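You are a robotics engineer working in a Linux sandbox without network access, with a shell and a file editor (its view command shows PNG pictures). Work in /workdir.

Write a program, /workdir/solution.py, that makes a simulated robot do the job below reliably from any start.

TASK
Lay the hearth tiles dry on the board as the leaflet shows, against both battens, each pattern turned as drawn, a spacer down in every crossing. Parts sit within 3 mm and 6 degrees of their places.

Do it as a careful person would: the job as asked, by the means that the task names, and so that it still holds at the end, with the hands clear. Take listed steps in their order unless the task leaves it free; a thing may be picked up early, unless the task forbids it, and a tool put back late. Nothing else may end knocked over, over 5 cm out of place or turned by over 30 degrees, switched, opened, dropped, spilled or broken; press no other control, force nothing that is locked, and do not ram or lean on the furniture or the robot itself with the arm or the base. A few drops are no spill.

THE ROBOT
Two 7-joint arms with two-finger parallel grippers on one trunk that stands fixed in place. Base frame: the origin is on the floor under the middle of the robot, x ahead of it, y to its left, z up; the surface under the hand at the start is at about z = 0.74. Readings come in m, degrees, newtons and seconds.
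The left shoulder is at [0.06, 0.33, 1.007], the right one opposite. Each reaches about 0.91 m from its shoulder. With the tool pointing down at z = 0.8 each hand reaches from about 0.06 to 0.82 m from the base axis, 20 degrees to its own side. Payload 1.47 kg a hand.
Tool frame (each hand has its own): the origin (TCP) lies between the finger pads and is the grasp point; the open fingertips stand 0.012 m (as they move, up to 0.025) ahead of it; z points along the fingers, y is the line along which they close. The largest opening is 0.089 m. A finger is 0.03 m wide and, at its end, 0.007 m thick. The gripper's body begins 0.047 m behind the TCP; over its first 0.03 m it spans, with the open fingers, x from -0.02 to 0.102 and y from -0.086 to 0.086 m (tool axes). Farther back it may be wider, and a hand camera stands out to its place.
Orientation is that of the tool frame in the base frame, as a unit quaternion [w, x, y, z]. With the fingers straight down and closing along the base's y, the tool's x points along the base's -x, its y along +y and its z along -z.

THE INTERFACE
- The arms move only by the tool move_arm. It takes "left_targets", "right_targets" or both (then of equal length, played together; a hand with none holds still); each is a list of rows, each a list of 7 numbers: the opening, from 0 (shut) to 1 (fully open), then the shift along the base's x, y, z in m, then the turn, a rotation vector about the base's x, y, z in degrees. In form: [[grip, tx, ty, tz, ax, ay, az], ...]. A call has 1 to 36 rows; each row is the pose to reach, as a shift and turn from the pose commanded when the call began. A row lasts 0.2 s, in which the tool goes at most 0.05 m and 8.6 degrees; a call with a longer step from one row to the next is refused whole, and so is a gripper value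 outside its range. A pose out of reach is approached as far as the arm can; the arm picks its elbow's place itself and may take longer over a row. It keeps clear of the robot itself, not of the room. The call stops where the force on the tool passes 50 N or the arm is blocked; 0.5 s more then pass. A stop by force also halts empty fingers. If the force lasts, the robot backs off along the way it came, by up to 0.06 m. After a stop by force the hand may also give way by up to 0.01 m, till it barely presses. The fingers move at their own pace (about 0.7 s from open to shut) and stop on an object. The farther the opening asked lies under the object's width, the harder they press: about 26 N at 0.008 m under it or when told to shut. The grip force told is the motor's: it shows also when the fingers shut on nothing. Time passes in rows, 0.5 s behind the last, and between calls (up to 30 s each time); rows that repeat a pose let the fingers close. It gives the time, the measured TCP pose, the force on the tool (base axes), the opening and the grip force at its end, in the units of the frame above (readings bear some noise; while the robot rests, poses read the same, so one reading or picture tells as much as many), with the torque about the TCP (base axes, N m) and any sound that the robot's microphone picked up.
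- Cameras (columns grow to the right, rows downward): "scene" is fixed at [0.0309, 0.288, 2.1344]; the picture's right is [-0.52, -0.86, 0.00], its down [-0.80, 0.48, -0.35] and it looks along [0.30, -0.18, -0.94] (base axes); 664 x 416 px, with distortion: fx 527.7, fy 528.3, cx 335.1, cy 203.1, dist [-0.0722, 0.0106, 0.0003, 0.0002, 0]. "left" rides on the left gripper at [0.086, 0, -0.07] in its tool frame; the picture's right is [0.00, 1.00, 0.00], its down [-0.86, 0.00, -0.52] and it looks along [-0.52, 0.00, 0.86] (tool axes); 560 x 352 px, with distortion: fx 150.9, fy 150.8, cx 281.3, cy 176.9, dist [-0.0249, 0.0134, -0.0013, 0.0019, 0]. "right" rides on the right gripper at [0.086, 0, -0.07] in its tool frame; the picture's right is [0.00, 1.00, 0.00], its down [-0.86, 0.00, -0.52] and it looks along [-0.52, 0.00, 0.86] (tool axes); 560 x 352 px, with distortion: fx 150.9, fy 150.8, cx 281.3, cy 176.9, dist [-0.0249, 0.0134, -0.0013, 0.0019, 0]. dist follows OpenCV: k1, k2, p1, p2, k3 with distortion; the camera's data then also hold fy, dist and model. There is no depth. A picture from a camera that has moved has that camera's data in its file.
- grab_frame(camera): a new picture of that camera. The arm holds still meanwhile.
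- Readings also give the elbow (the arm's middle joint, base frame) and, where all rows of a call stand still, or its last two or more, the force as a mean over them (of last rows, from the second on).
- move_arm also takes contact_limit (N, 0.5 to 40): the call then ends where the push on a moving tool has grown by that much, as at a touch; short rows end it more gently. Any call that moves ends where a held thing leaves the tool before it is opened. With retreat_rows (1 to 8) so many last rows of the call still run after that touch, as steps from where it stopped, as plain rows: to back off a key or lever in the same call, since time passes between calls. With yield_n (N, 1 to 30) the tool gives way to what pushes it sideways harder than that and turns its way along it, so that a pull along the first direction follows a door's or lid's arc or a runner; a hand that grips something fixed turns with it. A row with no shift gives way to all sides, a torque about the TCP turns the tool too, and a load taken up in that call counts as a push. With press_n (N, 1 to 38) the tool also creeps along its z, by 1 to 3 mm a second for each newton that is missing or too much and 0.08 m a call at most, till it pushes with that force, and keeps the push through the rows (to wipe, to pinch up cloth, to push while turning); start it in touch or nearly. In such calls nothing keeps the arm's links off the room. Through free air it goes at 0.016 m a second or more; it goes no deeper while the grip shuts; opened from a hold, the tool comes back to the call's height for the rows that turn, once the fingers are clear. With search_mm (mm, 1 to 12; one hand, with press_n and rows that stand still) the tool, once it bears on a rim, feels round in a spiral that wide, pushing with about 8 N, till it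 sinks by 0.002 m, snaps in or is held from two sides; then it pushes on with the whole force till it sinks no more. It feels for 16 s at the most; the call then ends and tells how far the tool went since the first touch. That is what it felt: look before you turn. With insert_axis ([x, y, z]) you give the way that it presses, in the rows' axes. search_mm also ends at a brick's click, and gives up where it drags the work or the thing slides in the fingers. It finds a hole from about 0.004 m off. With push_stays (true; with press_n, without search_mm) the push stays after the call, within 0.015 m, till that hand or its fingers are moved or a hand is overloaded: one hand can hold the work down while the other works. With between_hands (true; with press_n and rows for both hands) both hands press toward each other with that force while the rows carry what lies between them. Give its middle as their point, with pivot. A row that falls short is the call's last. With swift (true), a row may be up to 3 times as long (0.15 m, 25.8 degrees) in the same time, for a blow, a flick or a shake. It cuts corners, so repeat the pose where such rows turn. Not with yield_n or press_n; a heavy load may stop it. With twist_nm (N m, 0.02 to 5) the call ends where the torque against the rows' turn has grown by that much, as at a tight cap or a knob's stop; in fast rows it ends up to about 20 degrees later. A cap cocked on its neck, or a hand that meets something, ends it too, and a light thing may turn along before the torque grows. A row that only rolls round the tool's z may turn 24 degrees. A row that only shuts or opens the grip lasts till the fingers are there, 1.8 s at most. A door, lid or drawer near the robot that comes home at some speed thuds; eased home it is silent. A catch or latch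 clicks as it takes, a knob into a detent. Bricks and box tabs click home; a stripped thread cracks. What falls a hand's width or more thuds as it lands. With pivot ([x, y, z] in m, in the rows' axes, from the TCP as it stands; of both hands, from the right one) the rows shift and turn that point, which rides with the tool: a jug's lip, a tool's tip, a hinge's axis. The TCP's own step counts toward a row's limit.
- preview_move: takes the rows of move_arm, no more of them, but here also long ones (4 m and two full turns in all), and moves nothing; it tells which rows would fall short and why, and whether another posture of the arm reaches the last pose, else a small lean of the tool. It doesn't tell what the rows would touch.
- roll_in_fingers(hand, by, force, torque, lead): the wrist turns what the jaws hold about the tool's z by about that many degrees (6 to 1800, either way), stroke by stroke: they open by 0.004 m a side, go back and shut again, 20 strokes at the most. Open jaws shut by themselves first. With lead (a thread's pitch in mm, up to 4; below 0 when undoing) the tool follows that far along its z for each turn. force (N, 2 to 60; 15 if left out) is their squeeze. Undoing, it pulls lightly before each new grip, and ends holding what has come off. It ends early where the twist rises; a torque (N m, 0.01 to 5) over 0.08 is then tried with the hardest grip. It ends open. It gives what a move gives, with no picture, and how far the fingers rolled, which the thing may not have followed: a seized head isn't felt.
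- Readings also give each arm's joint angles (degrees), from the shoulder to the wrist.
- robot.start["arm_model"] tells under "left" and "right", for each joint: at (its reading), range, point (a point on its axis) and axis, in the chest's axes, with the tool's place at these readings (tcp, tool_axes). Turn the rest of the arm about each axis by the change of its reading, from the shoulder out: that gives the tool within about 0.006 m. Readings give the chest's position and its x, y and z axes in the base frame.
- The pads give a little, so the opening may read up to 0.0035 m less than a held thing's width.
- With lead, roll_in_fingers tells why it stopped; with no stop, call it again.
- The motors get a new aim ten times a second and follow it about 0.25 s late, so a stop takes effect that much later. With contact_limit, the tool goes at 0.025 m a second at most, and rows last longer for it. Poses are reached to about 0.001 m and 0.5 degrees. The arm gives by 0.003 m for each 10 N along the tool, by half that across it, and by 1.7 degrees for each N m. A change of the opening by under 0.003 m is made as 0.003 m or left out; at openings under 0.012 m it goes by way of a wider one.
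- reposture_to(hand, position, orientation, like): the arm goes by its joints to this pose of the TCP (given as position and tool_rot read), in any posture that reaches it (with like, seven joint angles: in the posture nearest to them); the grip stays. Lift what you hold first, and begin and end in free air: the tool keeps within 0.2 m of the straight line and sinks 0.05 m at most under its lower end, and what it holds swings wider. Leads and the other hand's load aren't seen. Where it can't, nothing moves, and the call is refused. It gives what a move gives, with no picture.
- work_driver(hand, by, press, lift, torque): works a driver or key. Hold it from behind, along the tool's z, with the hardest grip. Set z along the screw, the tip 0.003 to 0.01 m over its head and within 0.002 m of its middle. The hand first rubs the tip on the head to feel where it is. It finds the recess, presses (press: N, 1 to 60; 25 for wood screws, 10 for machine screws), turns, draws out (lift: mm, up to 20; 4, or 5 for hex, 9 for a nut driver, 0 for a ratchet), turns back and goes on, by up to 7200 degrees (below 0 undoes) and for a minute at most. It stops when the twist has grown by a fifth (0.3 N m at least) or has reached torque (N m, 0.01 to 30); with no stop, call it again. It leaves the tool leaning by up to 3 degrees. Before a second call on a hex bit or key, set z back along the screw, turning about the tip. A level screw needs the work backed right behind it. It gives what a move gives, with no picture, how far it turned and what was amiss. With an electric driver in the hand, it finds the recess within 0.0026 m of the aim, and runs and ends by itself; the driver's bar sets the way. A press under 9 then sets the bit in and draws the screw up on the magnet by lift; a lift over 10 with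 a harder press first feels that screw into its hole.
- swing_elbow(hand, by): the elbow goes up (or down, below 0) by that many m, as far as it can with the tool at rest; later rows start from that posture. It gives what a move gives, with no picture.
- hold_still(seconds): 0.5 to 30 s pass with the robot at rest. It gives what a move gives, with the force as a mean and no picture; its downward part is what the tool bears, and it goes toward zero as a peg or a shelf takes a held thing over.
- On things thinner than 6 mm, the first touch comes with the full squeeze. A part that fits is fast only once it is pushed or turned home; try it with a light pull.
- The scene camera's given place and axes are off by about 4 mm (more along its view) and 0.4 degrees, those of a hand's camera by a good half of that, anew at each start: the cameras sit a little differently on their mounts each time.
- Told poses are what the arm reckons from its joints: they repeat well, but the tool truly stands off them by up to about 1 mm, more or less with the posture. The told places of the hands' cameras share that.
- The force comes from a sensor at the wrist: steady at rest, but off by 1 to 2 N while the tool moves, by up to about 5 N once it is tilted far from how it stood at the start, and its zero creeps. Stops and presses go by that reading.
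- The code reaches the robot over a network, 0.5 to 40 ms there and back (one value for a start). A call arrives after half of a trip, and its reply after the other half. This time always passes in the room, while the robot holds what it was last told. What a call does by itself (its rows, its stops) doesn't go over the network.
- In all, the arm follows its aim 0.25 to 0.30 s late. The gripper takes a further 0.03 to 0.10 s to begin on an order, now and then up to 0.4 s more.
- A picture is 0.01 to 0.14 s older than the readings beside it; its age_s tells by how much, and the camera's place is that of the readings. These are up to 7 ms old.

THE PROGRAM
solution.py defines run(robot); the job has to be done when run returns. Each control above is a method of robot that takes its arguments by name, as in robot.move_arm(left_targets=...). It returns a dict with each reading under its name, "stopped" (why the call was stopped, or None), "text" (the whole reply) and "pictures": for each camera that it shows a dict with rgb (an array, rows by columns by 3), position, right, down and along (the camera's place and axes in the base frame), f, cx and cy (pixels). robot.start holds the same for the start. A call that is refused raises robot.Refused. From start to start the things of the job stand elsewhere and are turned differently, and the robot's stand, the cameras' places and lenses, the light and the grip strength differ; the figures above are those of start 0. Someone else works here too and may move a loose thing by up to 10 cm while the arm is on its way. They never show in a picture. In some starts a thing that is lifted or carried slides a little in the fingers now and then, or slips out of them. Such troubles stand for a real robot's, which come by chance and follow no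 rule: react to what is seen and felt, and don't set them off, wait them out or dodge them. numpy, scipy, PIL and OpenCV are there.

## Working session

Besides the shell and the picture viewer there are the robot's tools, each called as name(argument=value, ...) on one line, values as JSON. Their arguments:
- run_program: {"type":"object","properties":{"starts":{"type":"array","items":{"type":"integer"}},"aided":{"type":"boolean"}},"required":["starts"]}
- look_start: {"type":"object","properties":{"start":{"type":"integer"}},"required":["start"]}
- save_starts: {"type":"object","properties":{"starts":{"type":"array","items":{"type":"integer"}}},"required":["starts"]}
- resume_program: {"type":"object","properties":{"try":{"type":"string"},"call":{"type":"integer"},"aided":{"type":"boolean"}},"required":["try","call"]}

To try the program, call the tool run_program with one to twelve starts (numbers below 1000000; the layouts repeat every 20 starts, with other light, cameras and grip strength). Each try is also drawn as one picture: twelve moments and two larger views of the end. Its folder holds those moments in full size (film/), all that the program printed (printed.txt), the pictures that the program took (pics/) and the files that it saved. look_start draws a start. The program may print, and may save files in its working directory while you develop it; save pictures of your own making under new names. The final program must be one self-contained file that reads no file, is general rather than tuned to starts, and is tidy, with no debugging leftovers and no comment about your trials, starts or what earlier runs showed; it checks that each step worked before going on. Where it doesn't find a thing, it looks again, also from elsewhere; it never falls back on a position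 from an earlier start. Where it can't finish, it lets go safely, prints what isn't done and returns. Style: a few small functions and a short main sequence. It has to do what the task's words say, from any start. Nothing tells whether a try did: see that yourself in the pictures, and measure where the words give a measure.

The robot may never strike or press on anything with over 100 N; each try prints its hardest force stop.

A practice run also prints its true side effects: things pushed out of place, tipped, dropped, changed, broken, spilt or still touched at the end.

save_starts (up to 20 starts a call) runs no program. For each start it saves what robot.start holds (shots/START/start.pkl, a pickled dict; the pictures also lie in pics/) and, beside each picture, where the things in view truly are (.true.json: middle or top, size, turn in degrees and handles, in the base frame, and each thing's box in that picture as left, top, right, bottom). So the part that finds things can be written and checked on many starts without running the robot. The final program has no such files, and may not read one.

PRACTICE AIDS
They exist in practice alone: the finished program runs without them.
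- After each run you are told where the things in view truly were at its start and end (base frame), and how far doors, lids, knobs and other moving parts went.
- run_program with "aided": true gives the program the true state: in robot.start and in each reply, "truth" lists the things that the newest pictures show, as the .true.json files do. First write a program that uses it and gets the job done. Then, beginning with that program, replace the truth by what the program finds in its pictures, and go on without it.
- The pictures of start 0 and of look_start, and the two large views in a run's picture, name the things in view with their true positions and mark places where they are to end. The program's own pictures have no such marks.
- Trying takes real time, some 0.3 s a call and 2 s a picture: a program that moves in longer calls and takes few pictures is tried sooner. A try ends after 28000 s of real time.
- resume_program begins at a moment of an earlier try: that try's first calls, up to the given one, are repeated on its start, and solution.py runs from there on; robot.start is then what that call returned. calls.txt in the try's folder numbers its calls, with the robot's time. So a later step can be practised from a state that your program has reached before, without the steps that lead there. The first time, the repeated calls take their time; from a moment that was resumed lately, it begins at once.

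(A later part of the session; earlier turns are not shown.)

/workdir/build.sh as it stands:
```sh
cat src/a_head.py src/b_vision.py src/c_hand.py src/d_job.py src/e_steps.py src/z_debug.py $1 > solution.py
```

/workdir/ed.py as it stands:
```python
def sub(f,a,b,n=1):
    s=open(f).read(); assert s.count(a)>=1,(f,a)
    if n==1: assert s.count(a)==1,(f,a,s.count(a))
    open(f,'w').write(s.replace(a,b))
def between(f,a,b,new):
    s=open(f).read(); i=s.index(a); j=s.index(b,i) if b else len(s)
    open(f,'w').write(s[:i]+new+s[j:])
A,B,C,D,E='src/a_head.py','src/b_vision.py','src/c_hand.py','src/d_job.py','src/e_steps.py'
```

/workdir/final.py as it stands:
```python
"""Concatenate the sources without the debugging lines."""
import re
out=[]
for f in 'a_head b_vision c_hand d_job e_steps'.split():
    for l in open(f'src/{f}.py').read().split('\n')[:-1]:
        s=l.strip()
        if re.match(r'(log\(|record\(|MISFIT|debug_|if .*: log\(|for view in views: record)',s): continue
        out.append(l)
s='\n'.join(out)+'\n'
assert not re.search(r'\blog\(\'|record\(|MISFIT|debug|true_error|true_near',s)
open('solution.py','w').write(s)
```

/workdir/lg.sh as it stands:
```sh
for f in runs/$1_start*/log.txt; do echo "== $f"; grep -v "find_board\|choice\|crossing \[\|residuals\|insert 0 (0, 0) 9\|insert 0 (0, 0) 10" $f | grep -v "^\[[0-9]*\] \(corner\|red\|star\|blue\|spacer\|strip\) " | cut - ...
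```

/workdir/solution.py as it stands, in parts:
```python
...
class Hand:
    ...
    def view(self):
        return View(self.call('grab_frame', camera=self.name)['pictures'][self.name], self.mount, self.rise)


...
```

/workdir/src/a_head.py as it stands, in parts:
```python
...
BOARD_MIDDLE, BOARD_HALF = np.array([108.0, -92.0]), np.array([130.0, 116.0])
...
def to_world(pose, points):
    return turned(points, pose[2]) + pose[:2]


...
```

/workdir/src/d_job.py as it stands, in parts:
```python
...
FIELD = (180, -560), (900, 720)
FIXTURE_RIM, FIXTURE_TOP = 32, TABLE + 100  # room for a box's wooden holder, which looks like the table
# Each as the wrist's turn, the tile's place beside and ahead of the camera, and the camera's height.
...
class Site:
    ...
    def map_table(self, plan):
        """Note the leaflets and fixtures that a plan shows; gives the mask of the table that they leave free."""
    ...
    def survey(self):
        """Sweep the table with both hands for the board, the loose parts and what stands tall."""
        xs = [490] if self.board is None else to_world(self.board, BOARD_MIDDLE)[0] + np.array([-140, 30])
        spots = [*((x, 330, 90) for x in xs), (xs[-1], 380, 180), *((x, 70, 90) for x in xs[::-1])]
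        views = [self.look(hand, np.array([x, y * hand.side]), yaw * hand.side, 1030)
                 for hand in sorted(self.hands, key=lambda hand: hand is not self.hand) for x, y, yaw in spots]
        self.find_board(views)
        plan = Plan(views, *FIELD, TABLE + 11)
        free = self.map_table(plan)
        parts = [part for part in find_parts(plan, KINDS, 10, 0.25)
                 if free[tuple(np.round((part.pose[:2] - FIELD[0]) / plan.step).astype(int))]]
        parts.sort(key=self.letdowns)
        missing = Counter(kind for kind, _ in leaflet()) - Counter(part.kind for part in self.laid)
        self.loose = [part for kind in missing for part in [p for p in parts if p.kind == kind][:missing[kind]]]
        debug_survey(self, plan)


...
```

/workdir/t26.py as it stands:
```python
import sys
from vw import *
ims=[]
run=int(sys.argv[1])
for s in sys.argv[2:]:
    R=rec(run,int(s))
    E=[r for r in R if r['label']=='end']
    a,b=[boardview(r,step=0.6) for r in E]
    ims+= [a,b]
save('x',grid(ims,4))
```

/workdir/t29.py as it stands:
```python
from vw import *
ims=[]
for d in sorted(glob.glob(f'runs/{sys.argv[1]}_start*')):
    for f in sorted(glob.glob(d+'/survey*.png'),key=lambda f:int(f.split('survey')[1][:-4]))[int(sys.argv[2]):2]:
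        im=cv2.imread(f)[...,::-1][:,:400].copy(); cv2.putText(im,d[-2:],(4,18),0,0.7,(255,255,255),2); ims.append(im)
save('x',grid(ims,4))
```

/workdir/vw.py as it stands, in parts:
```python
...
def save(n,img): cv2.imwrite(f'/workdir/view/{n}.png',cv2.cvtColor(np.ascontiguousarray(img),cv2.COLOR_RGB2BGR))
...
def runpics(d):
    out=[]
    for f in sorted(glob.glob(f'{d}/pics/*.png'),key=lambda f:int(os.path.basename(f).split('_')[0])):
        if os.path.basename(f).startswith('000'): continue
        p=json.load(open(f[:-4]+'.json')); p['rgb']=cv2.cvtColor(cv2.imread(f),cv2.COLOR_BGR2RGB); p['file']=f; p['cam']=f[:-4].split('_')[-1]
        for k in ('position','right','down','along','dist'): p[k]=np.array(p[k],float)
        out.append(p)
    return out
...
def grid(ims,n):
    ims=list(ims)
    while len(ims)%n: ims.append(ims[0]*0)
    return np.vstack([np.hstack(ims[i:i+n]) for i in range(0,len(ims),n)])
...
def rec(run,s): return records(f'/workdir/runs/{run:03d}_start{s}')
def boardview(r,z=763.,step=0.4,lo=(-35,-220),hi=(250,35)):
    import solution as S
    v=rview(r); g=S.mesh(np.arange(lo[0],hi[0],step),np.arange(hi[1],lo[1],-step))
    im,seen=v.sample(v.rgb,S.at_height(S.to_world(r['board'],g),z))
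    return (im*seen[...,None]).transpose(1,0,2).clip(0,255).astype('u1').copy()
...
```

View /workdir/view/x.png

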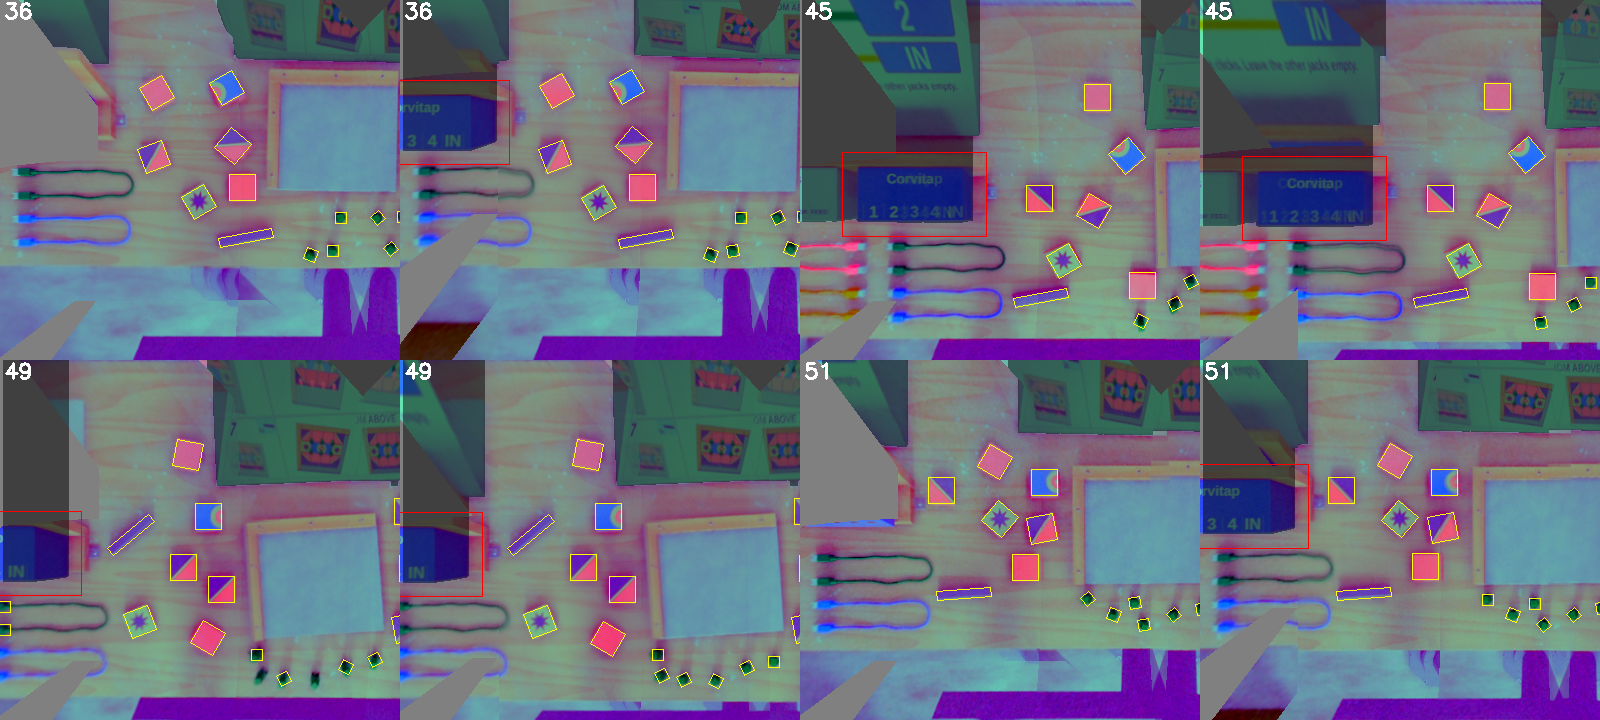

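```bash
cd /workdir; python - <<'EOF'
from ed import *
sub(D, "FIXTURE_RIM, FIXTURE_TOP = 32,", "FIXTURE_RIM, FIXTURE_TOP = 42,")
sub(D, "        free = self.map_table(plan)\n", "        free = self.map_table(plan) & (np.linalg.norm(plan.xy - to_world(self.board, BOARD_MIDDLE), axis=-1) < 580)\n")
EOF
python mkbench.py 38 51 378 0 "COUNT_PARTS=4" "
_ready = get_ready
def get_ready(site):
    _ready(site)
    hand = site.hands[1]
    part = min(site.loose, key=lambda p: np.linalg.norm(p.pose[:2] - (699, 328)))
    part = inspect(site, hand, part, 90)
    grip = min((Grip('red', q, 0, None) for q in range(0, 360, 90)), key=lambda g: site.cost(hand, grip_stance(g, part)))
    grasp(site, hand, part, grip_stance(grip, part), grip_stance(grip, part, 32))
    put = grip_stance(Grip('red', 0, 0, None), Part('red', np.array([700., 380., 135.])))
    _carry(site, grip, raised(put, 20)); hand.touch(put, 5); hand.set_fingers(62); site.taken = site.lost = None
    drag(site, hand, Part('red', np.array([700., 380., 135.])), np.array([0, 72.]))
    site.survey()
"; sh build.sh src/x_bench.py; python -c "import solution"
```

```text
(no output)
```

resume_program(try="038_start51", call=378)

```text
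start 51: the program ran to its end; ended at 1264 s after 221 calls; force stops 0; side effects: none; picture: runs/040_start51/film.png
truly, at the start (base frame, m): tile layout board middle [0.565, 0.04, 0.75], turned -90.0 degrees; black and red corner tile middle [0.638, 0.435, 0.745], turned 179.0 degrees; plain red tile middle [0.482, 0.265, 0.745], turned 1.0 degrees; plain red tile middle [0.473, -0.231, 0.745], turned -85.0 degrees; black and red corner tile middle [0.485, -0.153, 0.745], turned 2.0 degrees; beige star tile middle [0.674, -0.258, 0.745], turned 28.0 degrees; blue half rosette tile middle [0.654, 0.229, 0.745], turned -87.0 degrees; blue half rosette tile middle [0.572, -0.158, 0.745], turned -9.0 degrees; beige star tile middle [0.581, 0.318, 0.745], turned 136.0 degrees; black and red corner tile middle [0.562, 0.234, 0.745], turned -76.0 degrees; plain red tile middle [0.699, 0.328, 0.745], turned 148.0 degrees; plain red tile middle [0.571, -0.258, 0.745], turned -52.0 degrees; black and red corner tile middle [0.693, -0.153, 0.745], turned -10.0 degrees; green tile spacer middle [0.418, 0.145, 0.753], turned -177.0 degrees; green tile spacer middle [0.386, 0.093, 0.753], turned 77.0 degrees; green tile spacer middle [0.41, 0.049, 0.753], turned -170.0 degrees
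truly, at the end (base frame, m): tile layout board middle [0.565, 0.04, 0.75], turned -90.0 degrees; plain red tile middle [0.631, 0.066, 0.758], turned 0.0 degrees; plain red tile middle [0.521, 0.066, 0.758], turned -90.0 degrees; black and red corner tile middle [0.631, -0.044, 0.758], turned -180.0 degrees; beige star tile middle [0.577, -0.043, 0.758], turned 90.0 degrees; blue half rosette tile middle [0.575, 0.066, 0.758], turned -90.0 degrees; blue half rosette tile middle [0.576, 0.011, 0.758], turned 90.0 degrees; beige star tile middle [0.576, 0.121, 0.758], turned 90.0 degrees; black and red corner tile middle [0.631, 0.122, 0.758], turned -90.0 degrees; plain red tile middle [0.521, 0.012, 0.758], turned -90.0 degrees; plain red tile middle [0.631, 0.011, 0.758], turned 0.0 degrees; black and red corner tile middle [0.521, 0.122, 0.758], turned 0.0 degrees; green tile spacer middle [0.604, 0.094, 0.768], turned 180.0 degrees; green tile spacer middle [0.604, 0.039, 0.768], turned 90.0 degrees; green tile spacer middle [0.604, -0.016, 0.768], turned -180.0 degrees; green tile spacer middle [0.366, 0.03, 0.753], turned 159.0 degrees
```

```bash
cd /workdir; grep -v "find_board" runs/040_start51/log.txt | cut -c1-200; python t29.py 040 0
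```

```text
[21] survey [657.27 147.34 269.99] {'corner': 2, 'red': 2, 'star': 0, 'blue': 0, 'strip': 2, 'spacer': 3} [(array([-51., 453.]), array([188., 262.]))]
[22]   UNFOLD right [-123.0, 70.8, 132.2, 141.7, -44.7, 97.9, -90.4]
[40]   DRAG left red [ 0. 72.] [ 0.29 -0.25]
[63] survey [657.28 147.02 269.96] {'corner': 2, 'red': 2, 'star': 0, 'blue': 0, 'strip': 2, 'spacer': 3} [(array([-51., 453.]), array([188., 262.]))]
[63] corner [  26.  -136.6   90. ]
[65]   choice right 6.51 [ 694.29 -152.58  766.8    -9.86   -0.     -0.  ] 16.75
[88]   LAID [-0.4 -0.4] 0.00 0.22 
[88] red [  81.3 -136.6    0. ]
[90]   choice right 3.53 [ 474.17 -230.9   766.8  -175.52   -0.     -0.  ] 16.80
[94] STOP stopped in row 9 (right hand): the held thing left the tool; the commanded pose is now the measured one
[94] TROUBLE a part slipped from the right hand
[101]   lies [(0.5, [481.0, -180.0, 746.0], 7, 0)] []
[107]   lies [(0.47, [481.0, -181.0, 746.0], 7, 0)] []
[107]   choice right 3.01 [ 480.9  -180.6   766.8  -173.27   -0.     -0.  ] 16.80
[111] STOP stopped in row 19 (right hand): the held thing left the tool; the commanded pose is now the measured one
[111] TROUBLE a part slipped from the right hand
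[118]   lies [(0.52, [514.0, 51.0, 758.0], 0, 0)] []
[118]   choice left 0.98 [ 513.67   51.41  778.8  -179.62   -0.     -0.  ] 7.10
[147]   LAID [-0.4 -0.4] 0.00 0.39 
[147] red [ 136.6 -136.6    0. ]
[152]   choice left 29.27 [704.94 446.2  768.79 135.34  12.    -0.  ] 1.05
[180]   LAID [-0.4 -0.4] 0.00 0.40 
[180] corner [ 191.9 -136.6  180. ]
[185]   choice left 6.08 [638.44 434.97 766.8   88.95  -0.    -0.  ] 16.80
[197]   SHORT left [10.45 12.92 19.9 ] [175.2, -80.9, -91.0, 81.4, -80.9, 90.2, -99.1]
[198] TROUBLE the left hand fell short
[199]   UNFOLD left [77.5, -92.0, -45.9, 138.9, -55.1, 118.8, -74.7]
[216]   LAID [-0.4  0.2] 0.00 0.25 
```

View /workdir/view/x.png

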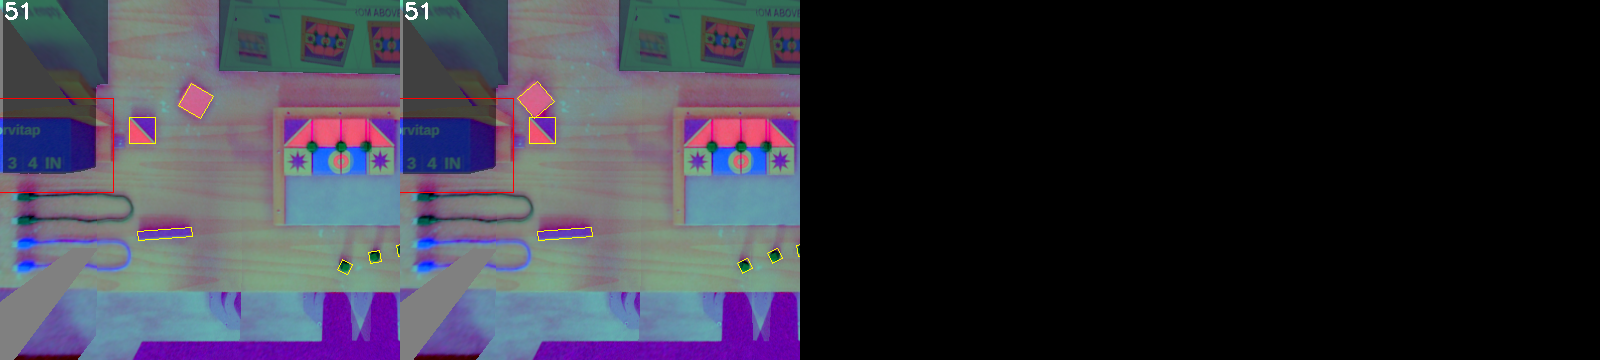

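```bash
cd /workdir; python final.py; python lint.py; sh build.sh; python -c "import solution"; rm -rf src_v5; cp -r src src_v5; df -h /workdir | tail -1
```

```text
wide 950
/dev/vda        252G  3.3G   78G   5% /
```

run_program(starts=[71,53,54,55,57,58,44,48])

```text
start 71: the program ran to its end; ended at 1357 s after 676 calls; force stops 0; side effects: none; picture: runs/041_start71/film.png
truly, at the start (base frame, m): tile layout board middle [0.565, 0.04, 0.75], turned -90.0 degrees; black and red corner tile middle [0.638, 0.435, 0.745], turned 179.0 degrees; plain red tile middle [0.482, 0.265, 0.745], turned 1.0 degrees; plain red tile middle [0.473, -0.231, 0.745], turned -85.0 degrees; black and red corner tile middle [0.485, -0.153, 0.745], turned 2.0 degrees; beige star tile middle [0.674, -0.258, 0.745], turned 28.0 degrees; blue half rosette tile middle [0.654, 0.229, 0.745], turned -87.0 degrees; blue half rosette tile middle [0.572, -0.158, 0.745], turned -9.0 degrees; beige star tile middle [0.581, 0.318, 0.745], turned 136.0 degrees; black and red corner tile middle [0.562, 0.234, 0.745], turned -76.0 degrees; plain red tile middle [0.699, 0.328, 0.745], turned 148.0 degrees; plain red tile middle [0.571, -0.258, 0.745], turned -52.0 degrees; black and red corner tile middle [0.693, -0.153, 0.745], turned -10.0 degrees; green tile spacer middle [0.418, 0.145, 0.753], turned -177.0 degrees; green tile spacer middle [0.386, 0.093, 0.753], turned 77.0 degrees; green tile spacer middle [0.41, 0.049, 0.753], turned -170.0 degrees
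truly, at the end (base frame, m): tile layout board middle [0.565, 0.04, 0.75], turned -90.0 degrees; black and red corner tile middle [0.52, 0.122, 0.758], turned 0.0 degrees; plain red tile middle [0.631, 0.067, 0.758], turned 0.0 degrees; plain red tile middle [0.52, 0.012, 0.758], turned -90.0 degrees; black and red corner tile middle [0.631, -0.043, 0.758], turned 180.0 degrees; beige star tile middle [0.574, -0.044, 0.758], turned 90.0 degrees; blue half rosette tile middle [0.575, 0.067, 0.758], turned -90.0 degrees; blue half rosette tile middle [0.574, 0.012, 0.758], turned 90.0 degrees; beige star tile middle [0.575, 0.122, 0.758], turned 90.0 degrees; black and red corner tile middle [0.631, 0.122, 0.758], turned -90.0 degrees; plain red tile middle [0.52, 0.068, 0.758], turned 90.0 degrees; plain red tile middle [0.631, 0.012, 0.758], turned 0.0 degrees; green tile spacer middle [0.603, 0.095, 0.768], turned 180.0 degrees; green tile spacer middle [0.602, 0.04, 0.768], turned 90.0 degrees; green tile spacer middle [0.602, -0.016, 0.768], turned 180.0 degrees; green tile spacer middle [0.547, 0.095, 0.768], turned 180.0 degrees

start 53: the program ran to its end; ended at 1285 s after 639 calls; force stops 0; side effects: none; picture: runs/041_start53/film.png
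truly, at the start (base frame, m): tile layout board middle [0.465, 0.04, 0.75], turned -90.0 degrees; black and red corner tile middle [0.453, 0.302, 0.745], turned -94.0 degrees; plain red tile middle [0.367, 0.231, 0.745], turned -4.0 degrees; plain red tile middle [0.352, -0.23, 0.745], turned 47.0 degrees; black and red corner tile middle [0.378, -0.14, 0.745], turned 11.0 degrees; beige star tile middle [0.571, -0.249, 0.745], turned 72.0 degrees; blue half rosette tile middle [0.581, 0.218, 0.745], turned -73.0 degrees; blue half rosette tile middle [0.453, -0.141, 0.745], turned -176.0 degrees; beige star tile middle [0.428, 0.399, 0.745], turned -153.0 degrees; black and red corner tile middle [0.472, 0.219, 0.745], turned -91.0 degrees; plain red tile middle [0.63, 0.332, 0.745], turned 21.0 degrees; plain red tile middle [0.464, -0.237, 0.745], turned -34.0 degrees; black and red corner tile middle [0.55, -0.168, 0.745], turned -163.0 degrees; green tile spacer middle [0.273, 0.161, 0.753], turned -79.0 degrees; green tile spacer middle [0.302, 0.076, 0.753], turned -114.0 degrees; green tile spacer middle [0.3, 0.006, 0.753], turned 153.0 degrees
truly, at the end (base frame, m): tile layout board middle [0.465, 0.04, 0.75], turned -90.0 degrees; black and red corner tile middle [0.421, 0.122, 0.758], turned 0.0 degrees; plain red tile middle [0.531, 0.067, 0.758], turned 0.0 degrees; black and red corner tile middle [0.42, -0.044, 0.758], turned 90.0 degrees; beige star tile middle [0.476, -0.044, 0.758], turned 90.0 degrees; blue half rosette tile middle [0.476, 0.066, 0.758], turned -89.0 degrees; blue half rosette tile middle [0.476, 0.011, 0.758], turned 90.0 degrees; beige star tile middle [0.476, 0.121, 0.758], turned 180.0 degrees; black and red corner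 tile middle [0.531, 0.121, 0.758], turned -90.0 degrees; plain red tile middle [0.42, 0.011, 0.758], turned 0.0 degrees; plain red tile middle [0.531, 0.012, 0.758], turned 0.0 degrees; black and red corner tile middle [0.531, -0.044, 0.758], turned 180.0 degrees; green tile spacer middle [0.448, 0.094, 0.768], turned -90.0 degrees; green tile spacer middle [0.504, 0.094, 0.768], turned -90.0 degrees; green tile spacer middle [0.504, 0.039, 0.768], turned -180.0 degrees; green tile spacer middle [0.448, -0.017, 0.768], turned 90.0 degrees

start 54: the program ran to its end; ended at 1426 s after 691 calls; force stops 0; side effects: none; picture: runs/041_start54/film.png
truly, at the start (base frame, m): tile layout board middle [0.565, -0.06, 0.75], turned -90.0 degrees; black and red corner tile middle [0.532, 0.265, 0.745], turned 95.0 degrees; plain red tile middle [0.453, 0.148, 0.745], turned 48.0 degrees; plain red tile middle [0.433, -0.354, 0.745], turned 3.0 degrees; black and red corner tile middle [0.446, -0.257, 0.745], turned -161.0 degrees; beige star tile middle [0.691, -0.347, 0.745], turned -23.0 degrees; blue half rosette tile middle [0.653, 0.131, 0.745], turned 30.0 degrees; blue half rosette tile middle [0.6, -0.239, 0.745], turned 93.0 degrees; beige star tile middle [0.447, 0.246, 0.745], turned -2.0 degrees; black and red corner tile middle [0.556, 0.13, 0.745], turned -66.0 degrees; plain red tile middle [0.616, 0.215, 0.745], turned -165.0 degrees; plain red tile middle [0.551, -0.362, 0.745], turned -11.0 degrees; black and red corner tile middle [0.692, -0.245, 0.745], turned 142.0 degrees; green tile spacer middle [0.396, 0.028, 0.753], turned 90.0 degrees; green tile spacer middle [0.376, 0.091, 0.753], turned -85.0 degrees; green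 tile spacer middle [0.391, -0.041, 0.753], turned -93.0 degrees
truly, at the end (base frame, m): tile layout board middle [0.565, -0.06, 0.75], turned -90.0 degrees; black and red corner tile middle [0.519, 0.022, 0.758], turned 0.0 degrees; plain red tile middle [0.519, -0.033, 0.758], turned 0.0 degrees; plain red tile middle [0.631, -0.09, 0.758], turned 0.0 degrees; black and red corner tile middle [0.519, -0.145, 0.758], turned 90.0 degrees; beige star tile middle [0.576, -0.144, 0.758], turned 0.0 degrees; blue half rosette tile middle [0.575, -0.09, 0.758], turned 90.0 degrees; blue half rosette tile middle [0.575, -0.034, 0.758], turned -91.0 degrees; beige star tile middle [0.574, 0.022, 0.758], turned 0.0 degrees; black and red corner tile middle [0.63, 0.022, 0.758], turned -90.0 degrees; plain red tile middle [0.519, -0.09, 0.758], turned -179.0 degrees; plain red tile middle [0.631, -0.034, 0.758], turned 0.0 degrees; black and red corner tile middle [0.631, -0.145, 0.758], turned -180.0 degrees; green tile spacer middle [0.603, -0.007, 0.768], turned 90.0 degrees; green tile spacer middle [0.548, -0.117, 0.768], turned -90.0 degrees; green tile spacer middle [0.546, -0.006, 0.768], turned -91.0 degrees

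start 55: the program ran to its end; ended at 1481 s after 734 calls; force stops 0; side effects: none; picture: runs/041_start55/film.png
truly, at the start (base frame, m): tile layout board middle [0.564, -0.006, 0.75], turned -92.0 degrees; black and red corner tile middle [0.63, 0.373, 0.745], turned 14.0 degrees; plain red tile middle [0.437, 0.178, 0.745], turned 31.0 degrees; plain red tile middle [0.523, -0.294, 0.745], turned 154.0 degrees; black and red corner tile middle [0.462, -0.202, 0.745], turned -10.0 degrees; beige star tile middle [0.749, -0.292, 0.745], turned -14.0 degrees; blue half rosette tile middle [0.691, 0.18, 0.745], turned -111.0 degrees; blue half rosette tile middle [0.571, -0.189, 0.745], turned 162.0 degrees; beige star tile middle [0.46, 0.275, 0.745], turned -26.0 degrees; black and red corner tile middle [0.529, 0.173, 0.745], turned -88.0 degrees; plain red tile middle [0.595, 0.292, 0.745], turned 110.0 degrees; plain red tile middle [0.666, -0.305, 0.745], turned -4.0 degrees; black and red corner tile middle [0.654, -0.218, 0.745], turned 21.0 degrees; green tile spacer middle [0.415, 0.116, 0.753], turned 3.0 degrees; green tile spacer middle [0.41, -0.018, 0.753], turned -118.0 degrees; green tile spacer middle [0.344, 0.07, 0.753], turned 30.0 degrees
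truly, at the end (base frame, m): tile layout board middle [0.565, -0.006, 0.75], turned -92.0 degrees; black and red corner tile middle [0.518, -0.089, 0.758], turned 88.0 degrees; plain red tile middle [0.631, 0.019, 0.758], turned -2.0 degrees; plain red tile middle [0.63, -0.036, 0.758], turned 178.0 degrees; black and red corner tile middle [0.522, 0.077, 0.758], turned -2.0 degrees; beige star tile middle [0.573, -0.089, 0.758], turned -3.0 degrees; blue half rosette tile middle [0.575, -0.034, 0.758], turned 88.0 degrees; blue half rosette tile middle [0.577, 0.021, 0.758], turned -92.0 degrees; beige star tile middle [0.578, 0.075, 0.758], turned -2.0 degrees; black and red corner tile middle [0.633, 0.073, 0.758], turned -92.0 degrees; plain red tile middle [0.521, 0.023, 0.758], turned 87.0 degrees; plain red tile middle [0.52, -0.033, 0.758], turned -2.0 degrees; black and red corner tile middle [0.628, -0.091, 0.758], turned 178.0 degrees; green tile spacer middle [0.605, 0.047, 0.768], turned -2.0 degrees; green tile spacer middle [0.603, -0.007, 0.768], turned -92.0 degrees; green tile spacer middle [0.549, -0.006, 0.768], turned -2.0 degrees

start 57: the program ran to its end; ended at 1735 s after 929 calls; force stops 0; side effects: none; picture: runs/041_start57/film.png
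truly, at the start (base frame, m): tile layout board middle [0.602, -0.008, 0.75], turned -94.0 degrees; black and red corner tile middle [0.624, 0.326, 0.745], turned 179.0 degrees; plain red tile middle [0.49, 0.195, 0.745], turned -140.0 degrees; plain red tile middle [0.474, -0.306, 0.745], turned 132.0 degrees; black and red corner tile middle [0.463, -0.209, 0.745], turned -2.0 degrees; beige star tile middle [0.811, -0.296, 0.745], turned -53.0 degrees; blue half rosette tile middle [0.687, 0.194, 0.745], turned 12.0 degrees; blue half rosette tile middle [0.573, -0.209, 0.745], turned 13.0 degrees; beige star tile middle [0.497, 0.286, 0.745], turned -79.0 degrees; black and red corner tile middle [0.577, 0.22, 0.745], turned -90.0 degrees; plain red tile middle [0.747, 0.348, 0.745], turned -93.0 degrees; plain red tile middle [0.701, -0.289, 0.745], turned -90.0 degrees; black and red corner tile middle [0.677, -0.212, 0.745], turned -15.0 degrees; green tile spacer middle [0.399, 0.187, 0.753], turned -44.0 degrees; green tile spacer middle [0.432, 0.088, 0.753], turned -111.0 degrees; green tile spacer middle [0.438, 0.038, 0.753], turned 73.0 degrees
truly, at the end (base frame, m): tile layout board middle [0.602, -0.008, 0.75], turned -94.0 degrees; black and red corner tile middle [0.552, -0.09, 0.758], turned 85.0 degrees; plain red tile middle [0.669, 0.012, 0.758], turned 175.0 degrees; plain red tile middle [0.559, 0.022, 0.758], turned 175.0 degrees; black and red corner tile middle [0.563, 0.077, 0.758], turned -5.0 degrees; beige star tile middle [0.606, -0.093, 0.758], turned -5.0 degrees; blue half rosette tile middle [0.614, 0.017, 0.758], turned -95.0 degrees; blue half rosette tile middle [0.61, -0.038, 0.758], turned 86.0 degrees; beige star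 tile middle [0.619, 0.072, 0.758], turned -95.0 degrees; black and red corner tile middle [0.674, 0.068, 0.758], turned -94.0 degrees; plain red tile middle [0.555, -0.033, 0.758], turned -95.0 degrees; plain red tile middle [0.665, -0.043, 0.758], turned -95.0 degrees; black and red corner tile middle [0.661, -0.098, 0.758], turned 175.0 degrees; green tile spacer middle [0.581, -0.064, 0.768], turned -94.0 degrees; green tile spacer middle [0.589, 0.047, 0.768], turned -95.0 degrees; green tile spacer middle [0.644, 0.042, 0.768], turned 85.0 degrees

start 58: the program ran to its end; ended at 1262 s after 639 calls; force stops 0; side effects: none; picture: runs/041_start58/film.png
truly, at the start (base frame, m): tile layout board middle [0.458, -0.01, 0.75], turned -89.0 degrees; black and red corner tile middle [0.572, 0.274, 0.745], turned -129.0 degrees; plain red tile middle [0.295, 0.203, 0.745], turned -173.0 degrees; plain red tile middle [0.377, -0.304, 0.745], turned 178.0 degrees; black and red corner tile middle [0.347, -0.195, 0.745], turned -18.0 degrees; beige star tile middle [0.635, -0.271, 0.745], turned -133.0 degrees; blue half rosette tile middle [0.574, 0.183, 0.745], turned -79.0 degrees; blue half rosette tile middle [0.448, -0.213, 0.745], turned 93.0 degrees; beige star tile middle [0.461, 0.288, 0.745], turned 10.0 degrees; black and red corner tile middle [0.472, 0.204, 0.745], turned -75.0 degrees; plain red tile middle [0.598, 0.377, 0.745], turned -120.0 degrees; plain red tile middle [0.501, -0.307, 0.745], turned -93.0 degrees; black and red corner tile middle [0.54, -0.205, 0.745], turned -2.0 degrees; green tile spacer middle [0.252, 0.09, 0.753], turned -88.0 degrees; green tile spacer middle [0.295, 0.14, 0.753], turned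 -104.0 degrees; green tile spacer middle [0.294, 0.052, 0.753], turned -125.0 degrees
truly, at the end (base frame, m): tile layout board middle [0.458, -0.01, 0.75], turned -89.0 degrees; black and red corner tile middle [0.415, -0.095, 0.758], turned 91.0 degrees; plain red tile middle [0.524, 0.017, 0.758], turned -179.0 degrees; plain red tile middle [0.414, 0.016, 0.758], turned -180.0 degrees; black and red corner tile middle [0.413, 0.071, 0.758], turned 1.0 degrees; beige star tile middle [0.471, -0.095, 0.758], turned -90.0 degrees; blue half rosette tile middle [0.469, 0.017, 0.758], turned -89.0 degrees; blue half rosette tile middle [0.47, -0.039, 0.758], turned 91.0 degrees; beige star tile middle [0.468, 0.072, 0.758], turned 0.0 degrees; black and red corner tile middle [0.523, 0.072, 0.758], turned -89.0 degrees; plain red tile middle [0.415, -0.04, 0.758], turned -179.0 degrees; plain red tile middle [0.525, -0.038, 0.758], turned -89.0 degrees; black and red corner tile middle [0.525, -0.093, 0.758], turned -179.0 degrees; green tile spacer middle [0.443, -0.067, 0.768], turned -89.0 degrees; green tile spacer middle [0.497, 0.044, 0.768], turned -90.0 degrees; green tile spacer middle [0.441, 0.044, 0.768], turned -89.0 degrees

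start 44: the program ran to its end; ended at 1444 s after 739 calls; force stops 0; side effects: none; picture: runs/041_start44/film.png
truly, at the start (base frame, m): tile layout board middle [0.585, -0.06, 0.75], turned -86.0 degrees; black and red corner tile middle [0.551, 0.265, 0.745], turned -23.0 degrees; plain red tile middle [0.465, 0.173, 0.745], turned -4.0 degrees; plain red tile middle [0.483, -0.334, 0.745], turned -113.0 degrees; black and red corner tile middle [0.467, -0.246, 0.745], turned -2.0 degrees; beige star tile middle [0.794, -0.383, 0.745], turned 20.0 degrees; blue half rosette tile middle [0.65, 0.155, 0.745], turned -115.0 degrees; blue half rosette tile middle [0.573, -0.293, 0.745], turned -5.0 degrees; beige star tile middle [0.453, 0.286, 0.745], turned 179.0 degrees; black and red corner tile middle [0.545, 0.157, 0.745], turned -82.0 degrees; plain red tile middle [0.661, 0.317, 0.745], turned -70.0 degrees; plain red tile middle [0.684, -0.356, 0.745], turned 144.0 degrees; black and red corner tile middle [0.685, -0.259, 0.745], turned -6.0 degrees; green tile spacer middle [0.427, 0.099, 0.753], turned -80.0 degrees; green tile spacer middle [0.355, 0.03, 0.753], turned 42.0 degrees; green tile spacer middle [0.35, -0.024, 0.753], turned -93.0 degrees
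truly, at the end (base frame, m): tile layout board middle [0.585, -0.06, 0.75], turned -86.0 degrees; black and red corner tile middle [0.547, -0.149, 0.758], turned 95.0 degrees; plain red tile middle [0.539, -0.038, 0.758], turned 4.0 degrees; plain red tile middle [0.653, -0.084, 0.758], turned -86.0 degrees; black and red corner tile middle [0.534, 0.018, 0.758], turned 4.0 degrees; beige star tile middle [0.602, -0.143, 0.758], turned 4.0 degrees; blue half rosette tile middle [0.594, -0.033, 0.758], turned -85.0 degrees; blue half rosette tile middle [0.598, -0.088, 0.758], turned 94.0 degrees; beige star tile middle [0.59, 0.022, 0.758], turned -176.0 degrees; black and red corner tile middle [0.645, 0.026, 0.758], turned -86.0 degrees; plain red tile middle [0.542, -0.092, 0.758], turned -85.0 degrees; plain red tile middle [0.649, -0.029, 0.758], turned -176.0 degrees; black and red corner tile middle [0.657, -0.139, 0.758], turned -176.0 degrees; green tile spacer middle [0.62, -0.004, 0.768], turned -86.0 degrees; green tile spacer middle [0.564, -0.007, 0.768], turned 5.0 degrees; green tile spacer middle [0.569, -0.063, 0.768], turned -86.0 degrees

start 48: the program ran to its end; ended at 1343 s after 682 calls; force stops 0; side effects: none; picture: runs/041_start48/film.png
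truly, at the start (base frame, m): tile layout board middle [0.615, 0.09, 0.75], turned -90.0 degrees; black and red corner tile middle [0.587, 0.434, 0.745], turned -157.0 degrees; plain red tile middle [0.502, 0.267, 0.745], turned 174.0 degrees; plain red tile middle [0.505, -0.197, 0.745], turned 11.0 degrees; black and red corner tile middle [0.497, -0.096, 0.745], turned -5.0 degrees; beige star tile middle [0.687, -0.207, 0.745], turned -25.0 degrees; blue half rosette tile middle [0.726, 0.298, 0.745], turned -105.0 degrees; blue half rosette tile middle [0.596, -0.086, 0.745], turned -167.0 degrees; beige star tile middle [0.445, 0.446, 0.745], turned 163.0 degrees; black and red corner tile middle [0.606, 0.298, 0.745], turned -61.0 degrees; plain red tile middle [0.764, 0.46, 0.745], turned 76.0 degrees; plain red tile middle [0.584, -0.176, 0.745], turned -4.0 degrees; black and red corner tile middle [0.697, -0.094, 0.745], turned -7.0 degrees; green tile spacer middle [0.402, 0.271, 0.753], turned -67.0 degrees; green tile spacer middle [0.47, 0.129, 0.753], turned -81.0 degrees; green tile spacer middle [0.446, 0.228, 0.753], turned 87.0 degrees
truly, at the end (base frame, m): tile layout board middle [0.615, 0.09, 0.75], turned -90.0 degrees; black and red corner tile middle [0.57, 0.172, 0.758], turned 0.0 degrees; plain red tile middle [0.681, 0.115, 0.758], turned -180.0 degrees; plain red tile middle [0.57, 0.116, 0.758], turned 0.0 degrees; black and red corner tile middle [0.681, 0.006, 0.758], turned -180.0 degrees; beige star tile middle [0.625, 0.006, 0.758], turned 0.0 degrees; blue half rosette tile middle [0.624, 0.115, 0.758], turned -90.0 degrees; blue half rosette tile middle [0.626, 0.061, 0.758], turned 90.0 degrees; beige star tile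 middle [0.625, 0.171, 0.758], turned 90.0 degrees; black and red corner tile middle [0.68, 0.171, 0.758], turned -90.0 degrees; plain red tile middle [0.57, 0.06, 0.758], turned 0.0 degrees; plain red tile middle [0.681, 0.061, 0.758], turned 0.0 degrees; black and red corner tile middle [0.57, 0.006, 0.758], turned 90.0 degrees; green tile spacer middle [0.597, 0.033, 0.768], turned -90.0 degrees; green tile spacer middle [0.652, 0.143, 0.768], turned -90.0 degrees; green tile spacer middle [0.597, 0.143, 0.768], turned 90.0 degrees
```

```bash
cd /workdir; sh lg.sh 041 130 | grep -v "CHECK\|LAID\|SEATED\|UNFOLD\|gauge\|board \|push \|insert \|survey\|lies\|held thing left"; sed -i 's/a,b=\[boardview(r,step=0.6) for r in E\]/a,b=[boardview(r,step=0.6) for r in E]; a=np.where(a.any(2,keepdims=True),a,b); cv2.putText(a,s,(4,18),0,0.7,(255,255,255),2)/; s/ims+= \[a,b\]/ims+=[a]/' t26.py; python t26.py 41 71 53 54 55 57 58 44 48
```

```text
== runs/041_start44/log.txt
[458] TROUBLE a part slipped from the left hand
[594]   OPEN blue [-0.58  0.  ] 
[596]   OPEN star [0.02 0.  ] 
[598]   OPEN red [-0.62 -1.88] 
[603]   DRAG right red [-1.92  0.48] [ 0.14 -0.05]
[605]   OPEN corner [ 1.86 -0.82] 
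[609]   SHORT right [0.81 2.2  2.  ] [30.0, 24.6, -9.6, 116.7, 6.4, 38.9, -33.2]
[611]   SHORT right [-1.64 -3.3  -3.37] [29.7, 23.3, -9.7, 117.2, 6.2, 40.1, -33.6]
[612]   DRAG right corner [-0.68 -1.92] [0.17 0.42]
[612] TROUBLE the spacer does not go into its crossing
== runs/041_start48/log.txt
[649]   DRAG left blue [2.  0.8] [-0.21 -0.02]
== runs/041_start53/log.txt
== runs/041_start54/log.txt
[257]   SHORT left [13.4  32.72  2.4 ] [175.2, -84.6, -90.2, 74.8, -85.0, 91.1, -28.3]
[258] TROUBLE the left hand fell short
[302]   BOARD not seen 38
[615]   inspect strip [ 358.16 -322.46  103.65] 2.65 0.58
[660]   DRAG right star [0.8 2. ] [ 0.3  -0.32]
== runs/041_start55/log.txt
[94]   grip 42.10
[95] TROUBLE the corner part is not in the grip
[433]   DRAG right corner [1.98 0.59] [-0.31  0.31]
[701]   DRAG right red [12.2 -2.2] [-0.56 -0.16]
[708]   DRAG right red [-2.2 -1.6] [0.15 0.2 ]
[717]   DRAG right corner [-2.2 -1. ] [0.19 0.07]
== runs/041_start57/log.txt
[279]   BOARD not seen 41
[330]   BOARD not seen 42
[346]   BOARD not seen 38
[352]   BOARD not seen 39
[358]   BOARD not seen 36
[395]   BOARD not seen 24
[397]   BOARD not seen 34
[403]   BOARD not seen 34
[420]   grip 42.30
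[421] TROUBLE the corner part is not in the grip
[439]   BOARD not seen 24
[441]   BOARD not seen 34
[447]   BOARD not seen 34
[466]   BOARD not seen 24
[482]   BOARD not seen 36
[499]   DRAG right corner [1.54 3.2 ] [-0.06 -0.38]
[508]   BOARD not seen 26
[518]   BOARD not seen 46
[525]   BOARD not seen 47
[532]   BOARD not seen 46
[538]   BOARD not seen 47
[545]   BOARD not seen 46
[563]   BOARD not seen 50
[574]   DRAG right red [-1.54 -3.14] [-0.1   0.18]
[576]   BOARD not seen 50
[582]   BOARD not seen 50
[721]   OPEN star [-0.42  0.  ] 
[723]   OPEN blue [0.04 1.08] 
[728]   DRAG left blue [ 1.08 -0.12] [-0.09  0.1 ]
[730]   OPEN corner [-0.09 -5.5 ] 
[734]   SHORT left [ 2.98 -0.57  2.1 ] [19.0, 31.2, 8.6, 105.8, -6.6, 43.2, -108.4]
[736]   SHORT left [-2.24  0.07 -3.5 ] [19.0, 30.0, 8.8, 106.2, -6.5, 44.6, -108.2]
[737]   DRAG left corner [-5.48  0.43] [-0.08 -0.18]
[739]   OPEN red [ 1.47 -2.41] 
[744]   DRAG left red [-2.52 -1.28] [0.36 0.34]
[744] TROUBLE the spacer does not go into its crossing
== runs/041_start58/log.txt
== runs/041_start71/log.txt
[174] TROUBLE a part slipped from the right hand
[292] TROUBLE a part slipped from the right hand
[309] TROUBLE a part slipped from the right hand
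[440]   down 3.70 51.80
[469]   down 5.60 51.80
```

View /workdir/view/x.png

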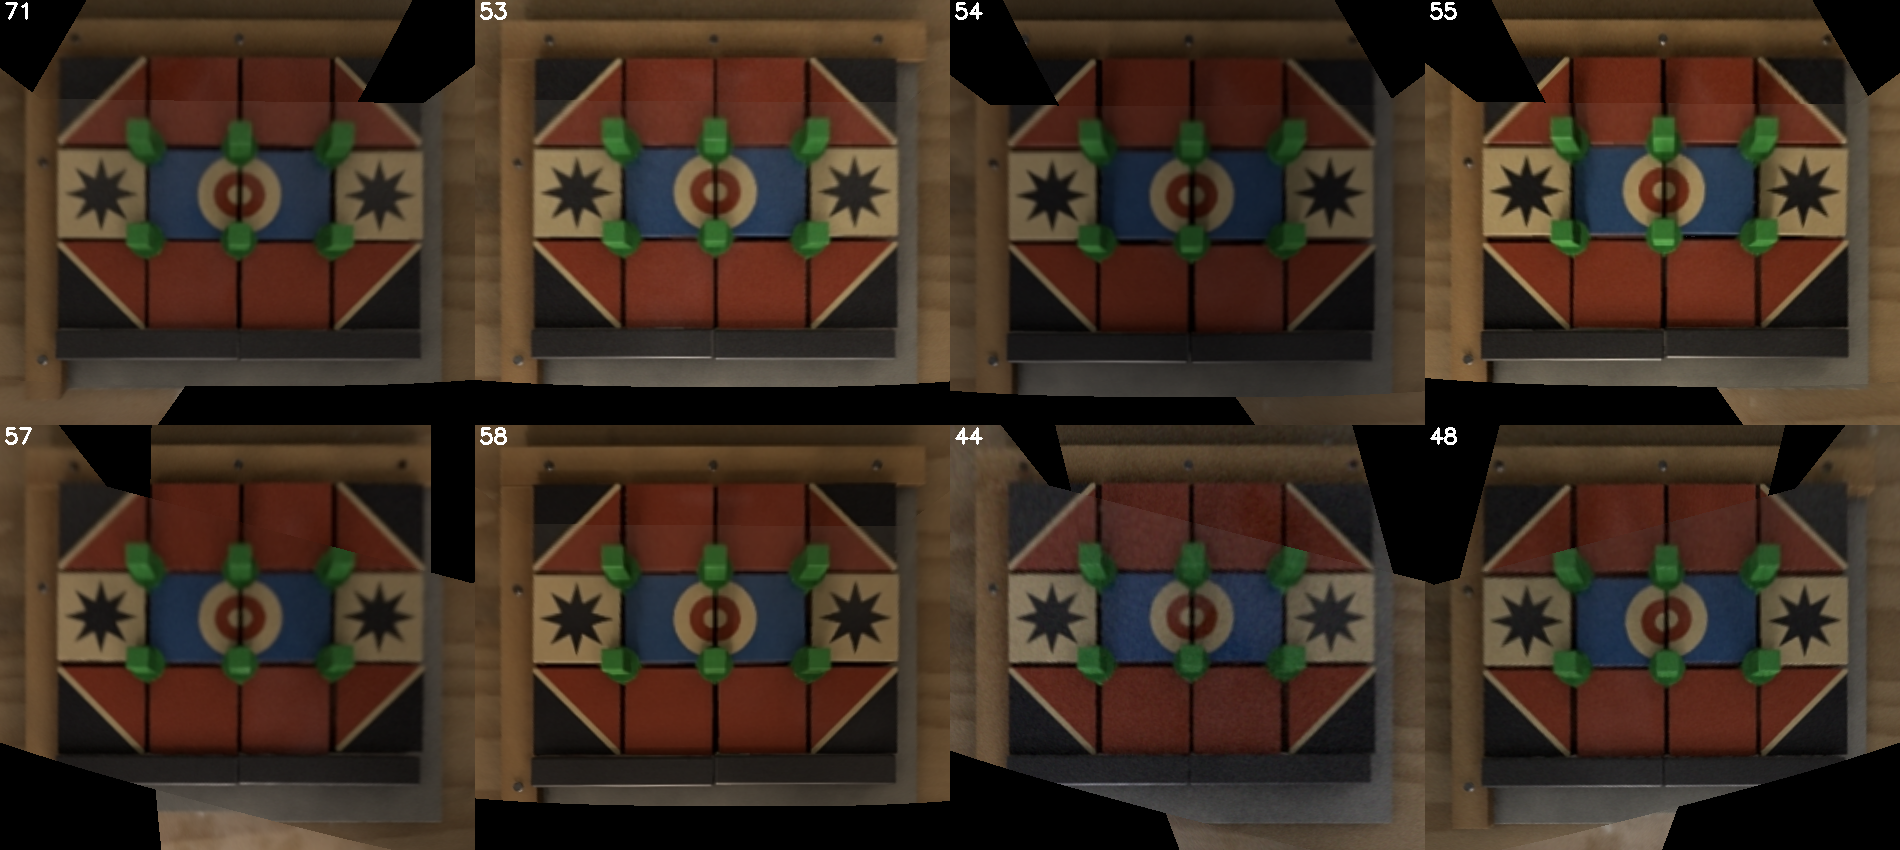

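```bash
cd /workdir; grep -A14 "^\[69[0-9]\]" runs/041_start55/log.txt | tail -16 | cut -c1-110; grep -B1 "BOARD not" runs/041_start57/log.txt | grep "board \|BOARD" | head -24 | cut -c1-100; python - <<'EOF'
from vw import *
import solution as S
R=[r for r in rec(41,55) if 692<r['call']<712 and r['label']=='landed']
ims=[]
for r in R[:2]:
    im=boardview(r,step=0.5)[:352,:560].copy(); cv2.putText(im,f"{r['call']} {np.round(r['pose'],1)} {np.round(r['place'],1)}",(4,18),0,0.5,(255,255,255),1); ims.append(im)
P=runpics('runs/041_start57')
import re
calls=[int(l.split()[0]) for l in open('runs/041_start57/calls.txt') if 'grab_frame' in l]
print(len(calls),len(P))
for c in (279,395,397,518):
    im=P[calls.index(c)]['rgb'].copy(); cv2.putText(im,str(c),(4,18),0,0.6,(255,255,255),2); ims.append(im)
save('x',grid(ims,3))
EOF
```

```text
[692]   CHECK corner [-0.21  0.19] 0.00 0.41 
[694]   CHECK red [ 1.03 -0.97] 1.20 0.62 
[696]   CHECK red [ 1.83 12.26] 0.00 0.61 
[701]   DRAG right red [12.2 -2.2] [-0.56 -0.16]
[703]   CHECK red [ 1.67 -2.15] 0.00 0.61 
[708]   DRAG right red [-2.2 -1.6] [0.15 0.2 ]
[710]   CHECK red [ 1.05 -1.57] 0.00 0.61 
[712]   CHECK corner [ 1.07 -2.17] 0.00 0.35 
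[717]   DRAG right corner [-2.2 -1. ] [0.19 0.07]
[719]   CHECK corner [ 0.43 -0.99] 0.00 0.33 
[721]   board right [ 0.43 -0.16 -0.12] 0.79 61
[721]   CHECK spacer [0.99 0.23] 3.60 0.39 
[723]   CHECK spacer [ 1.61 -0.35] 3.60 0.40 
[725]   CHECK spacer [ 2.21 -0.33] 3.60 0.38 
[727]   CHECK strip [-0.05 -0.68] 0.04 1.00 
[729]   CHECK strip [-0.1  -2.14] 0.17 1.00 
[279]   BOARD not seen 41
[330]   board right [-1.9   0.    0.22] 0.49 42
[330]   BOARD not seen 42
[346]   board right [-1.1  -0.    0.11] 0.61 38
[346]   BOARD not seen 38
[352]   board right [-2.13 -0.    0.3 ] 0.55 39
[352]   BOARD not seen 39
[358]   board right [ 0.01 -0.11  0.08] 0.48 36
[358]   BOARD not seen 36
[395]   board right [-1.78 -0.    0.13] 0.54 24
[395]   BOARD not seen 24
[397]   board right [-3.1  -1.48  1.16] 0.50 34
[397]   BOARD not seen 34
[403]   board right [-1.56 -1.63  0.63] 0.50 34
[403]   BOARD not seen 34
[439]   board right [-1.4   0.    0.19] 0.54 24
[439]   BOARD not seen 24
[441]   board right [-0.2  -1.98  0.25] 0.57 34
[441]   BOARD not seen 34
[447]   board right [-2.19 -1.21  1.1 ] 0.53 34
[447]   BOARD not seen 34
[466]   board right [-0.98  0.    0.24] 0.54 24
[466]   BOARD not seen 24
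[482]   board right [ 0.    0.2  -0.51] 0.49 36
238 238
```

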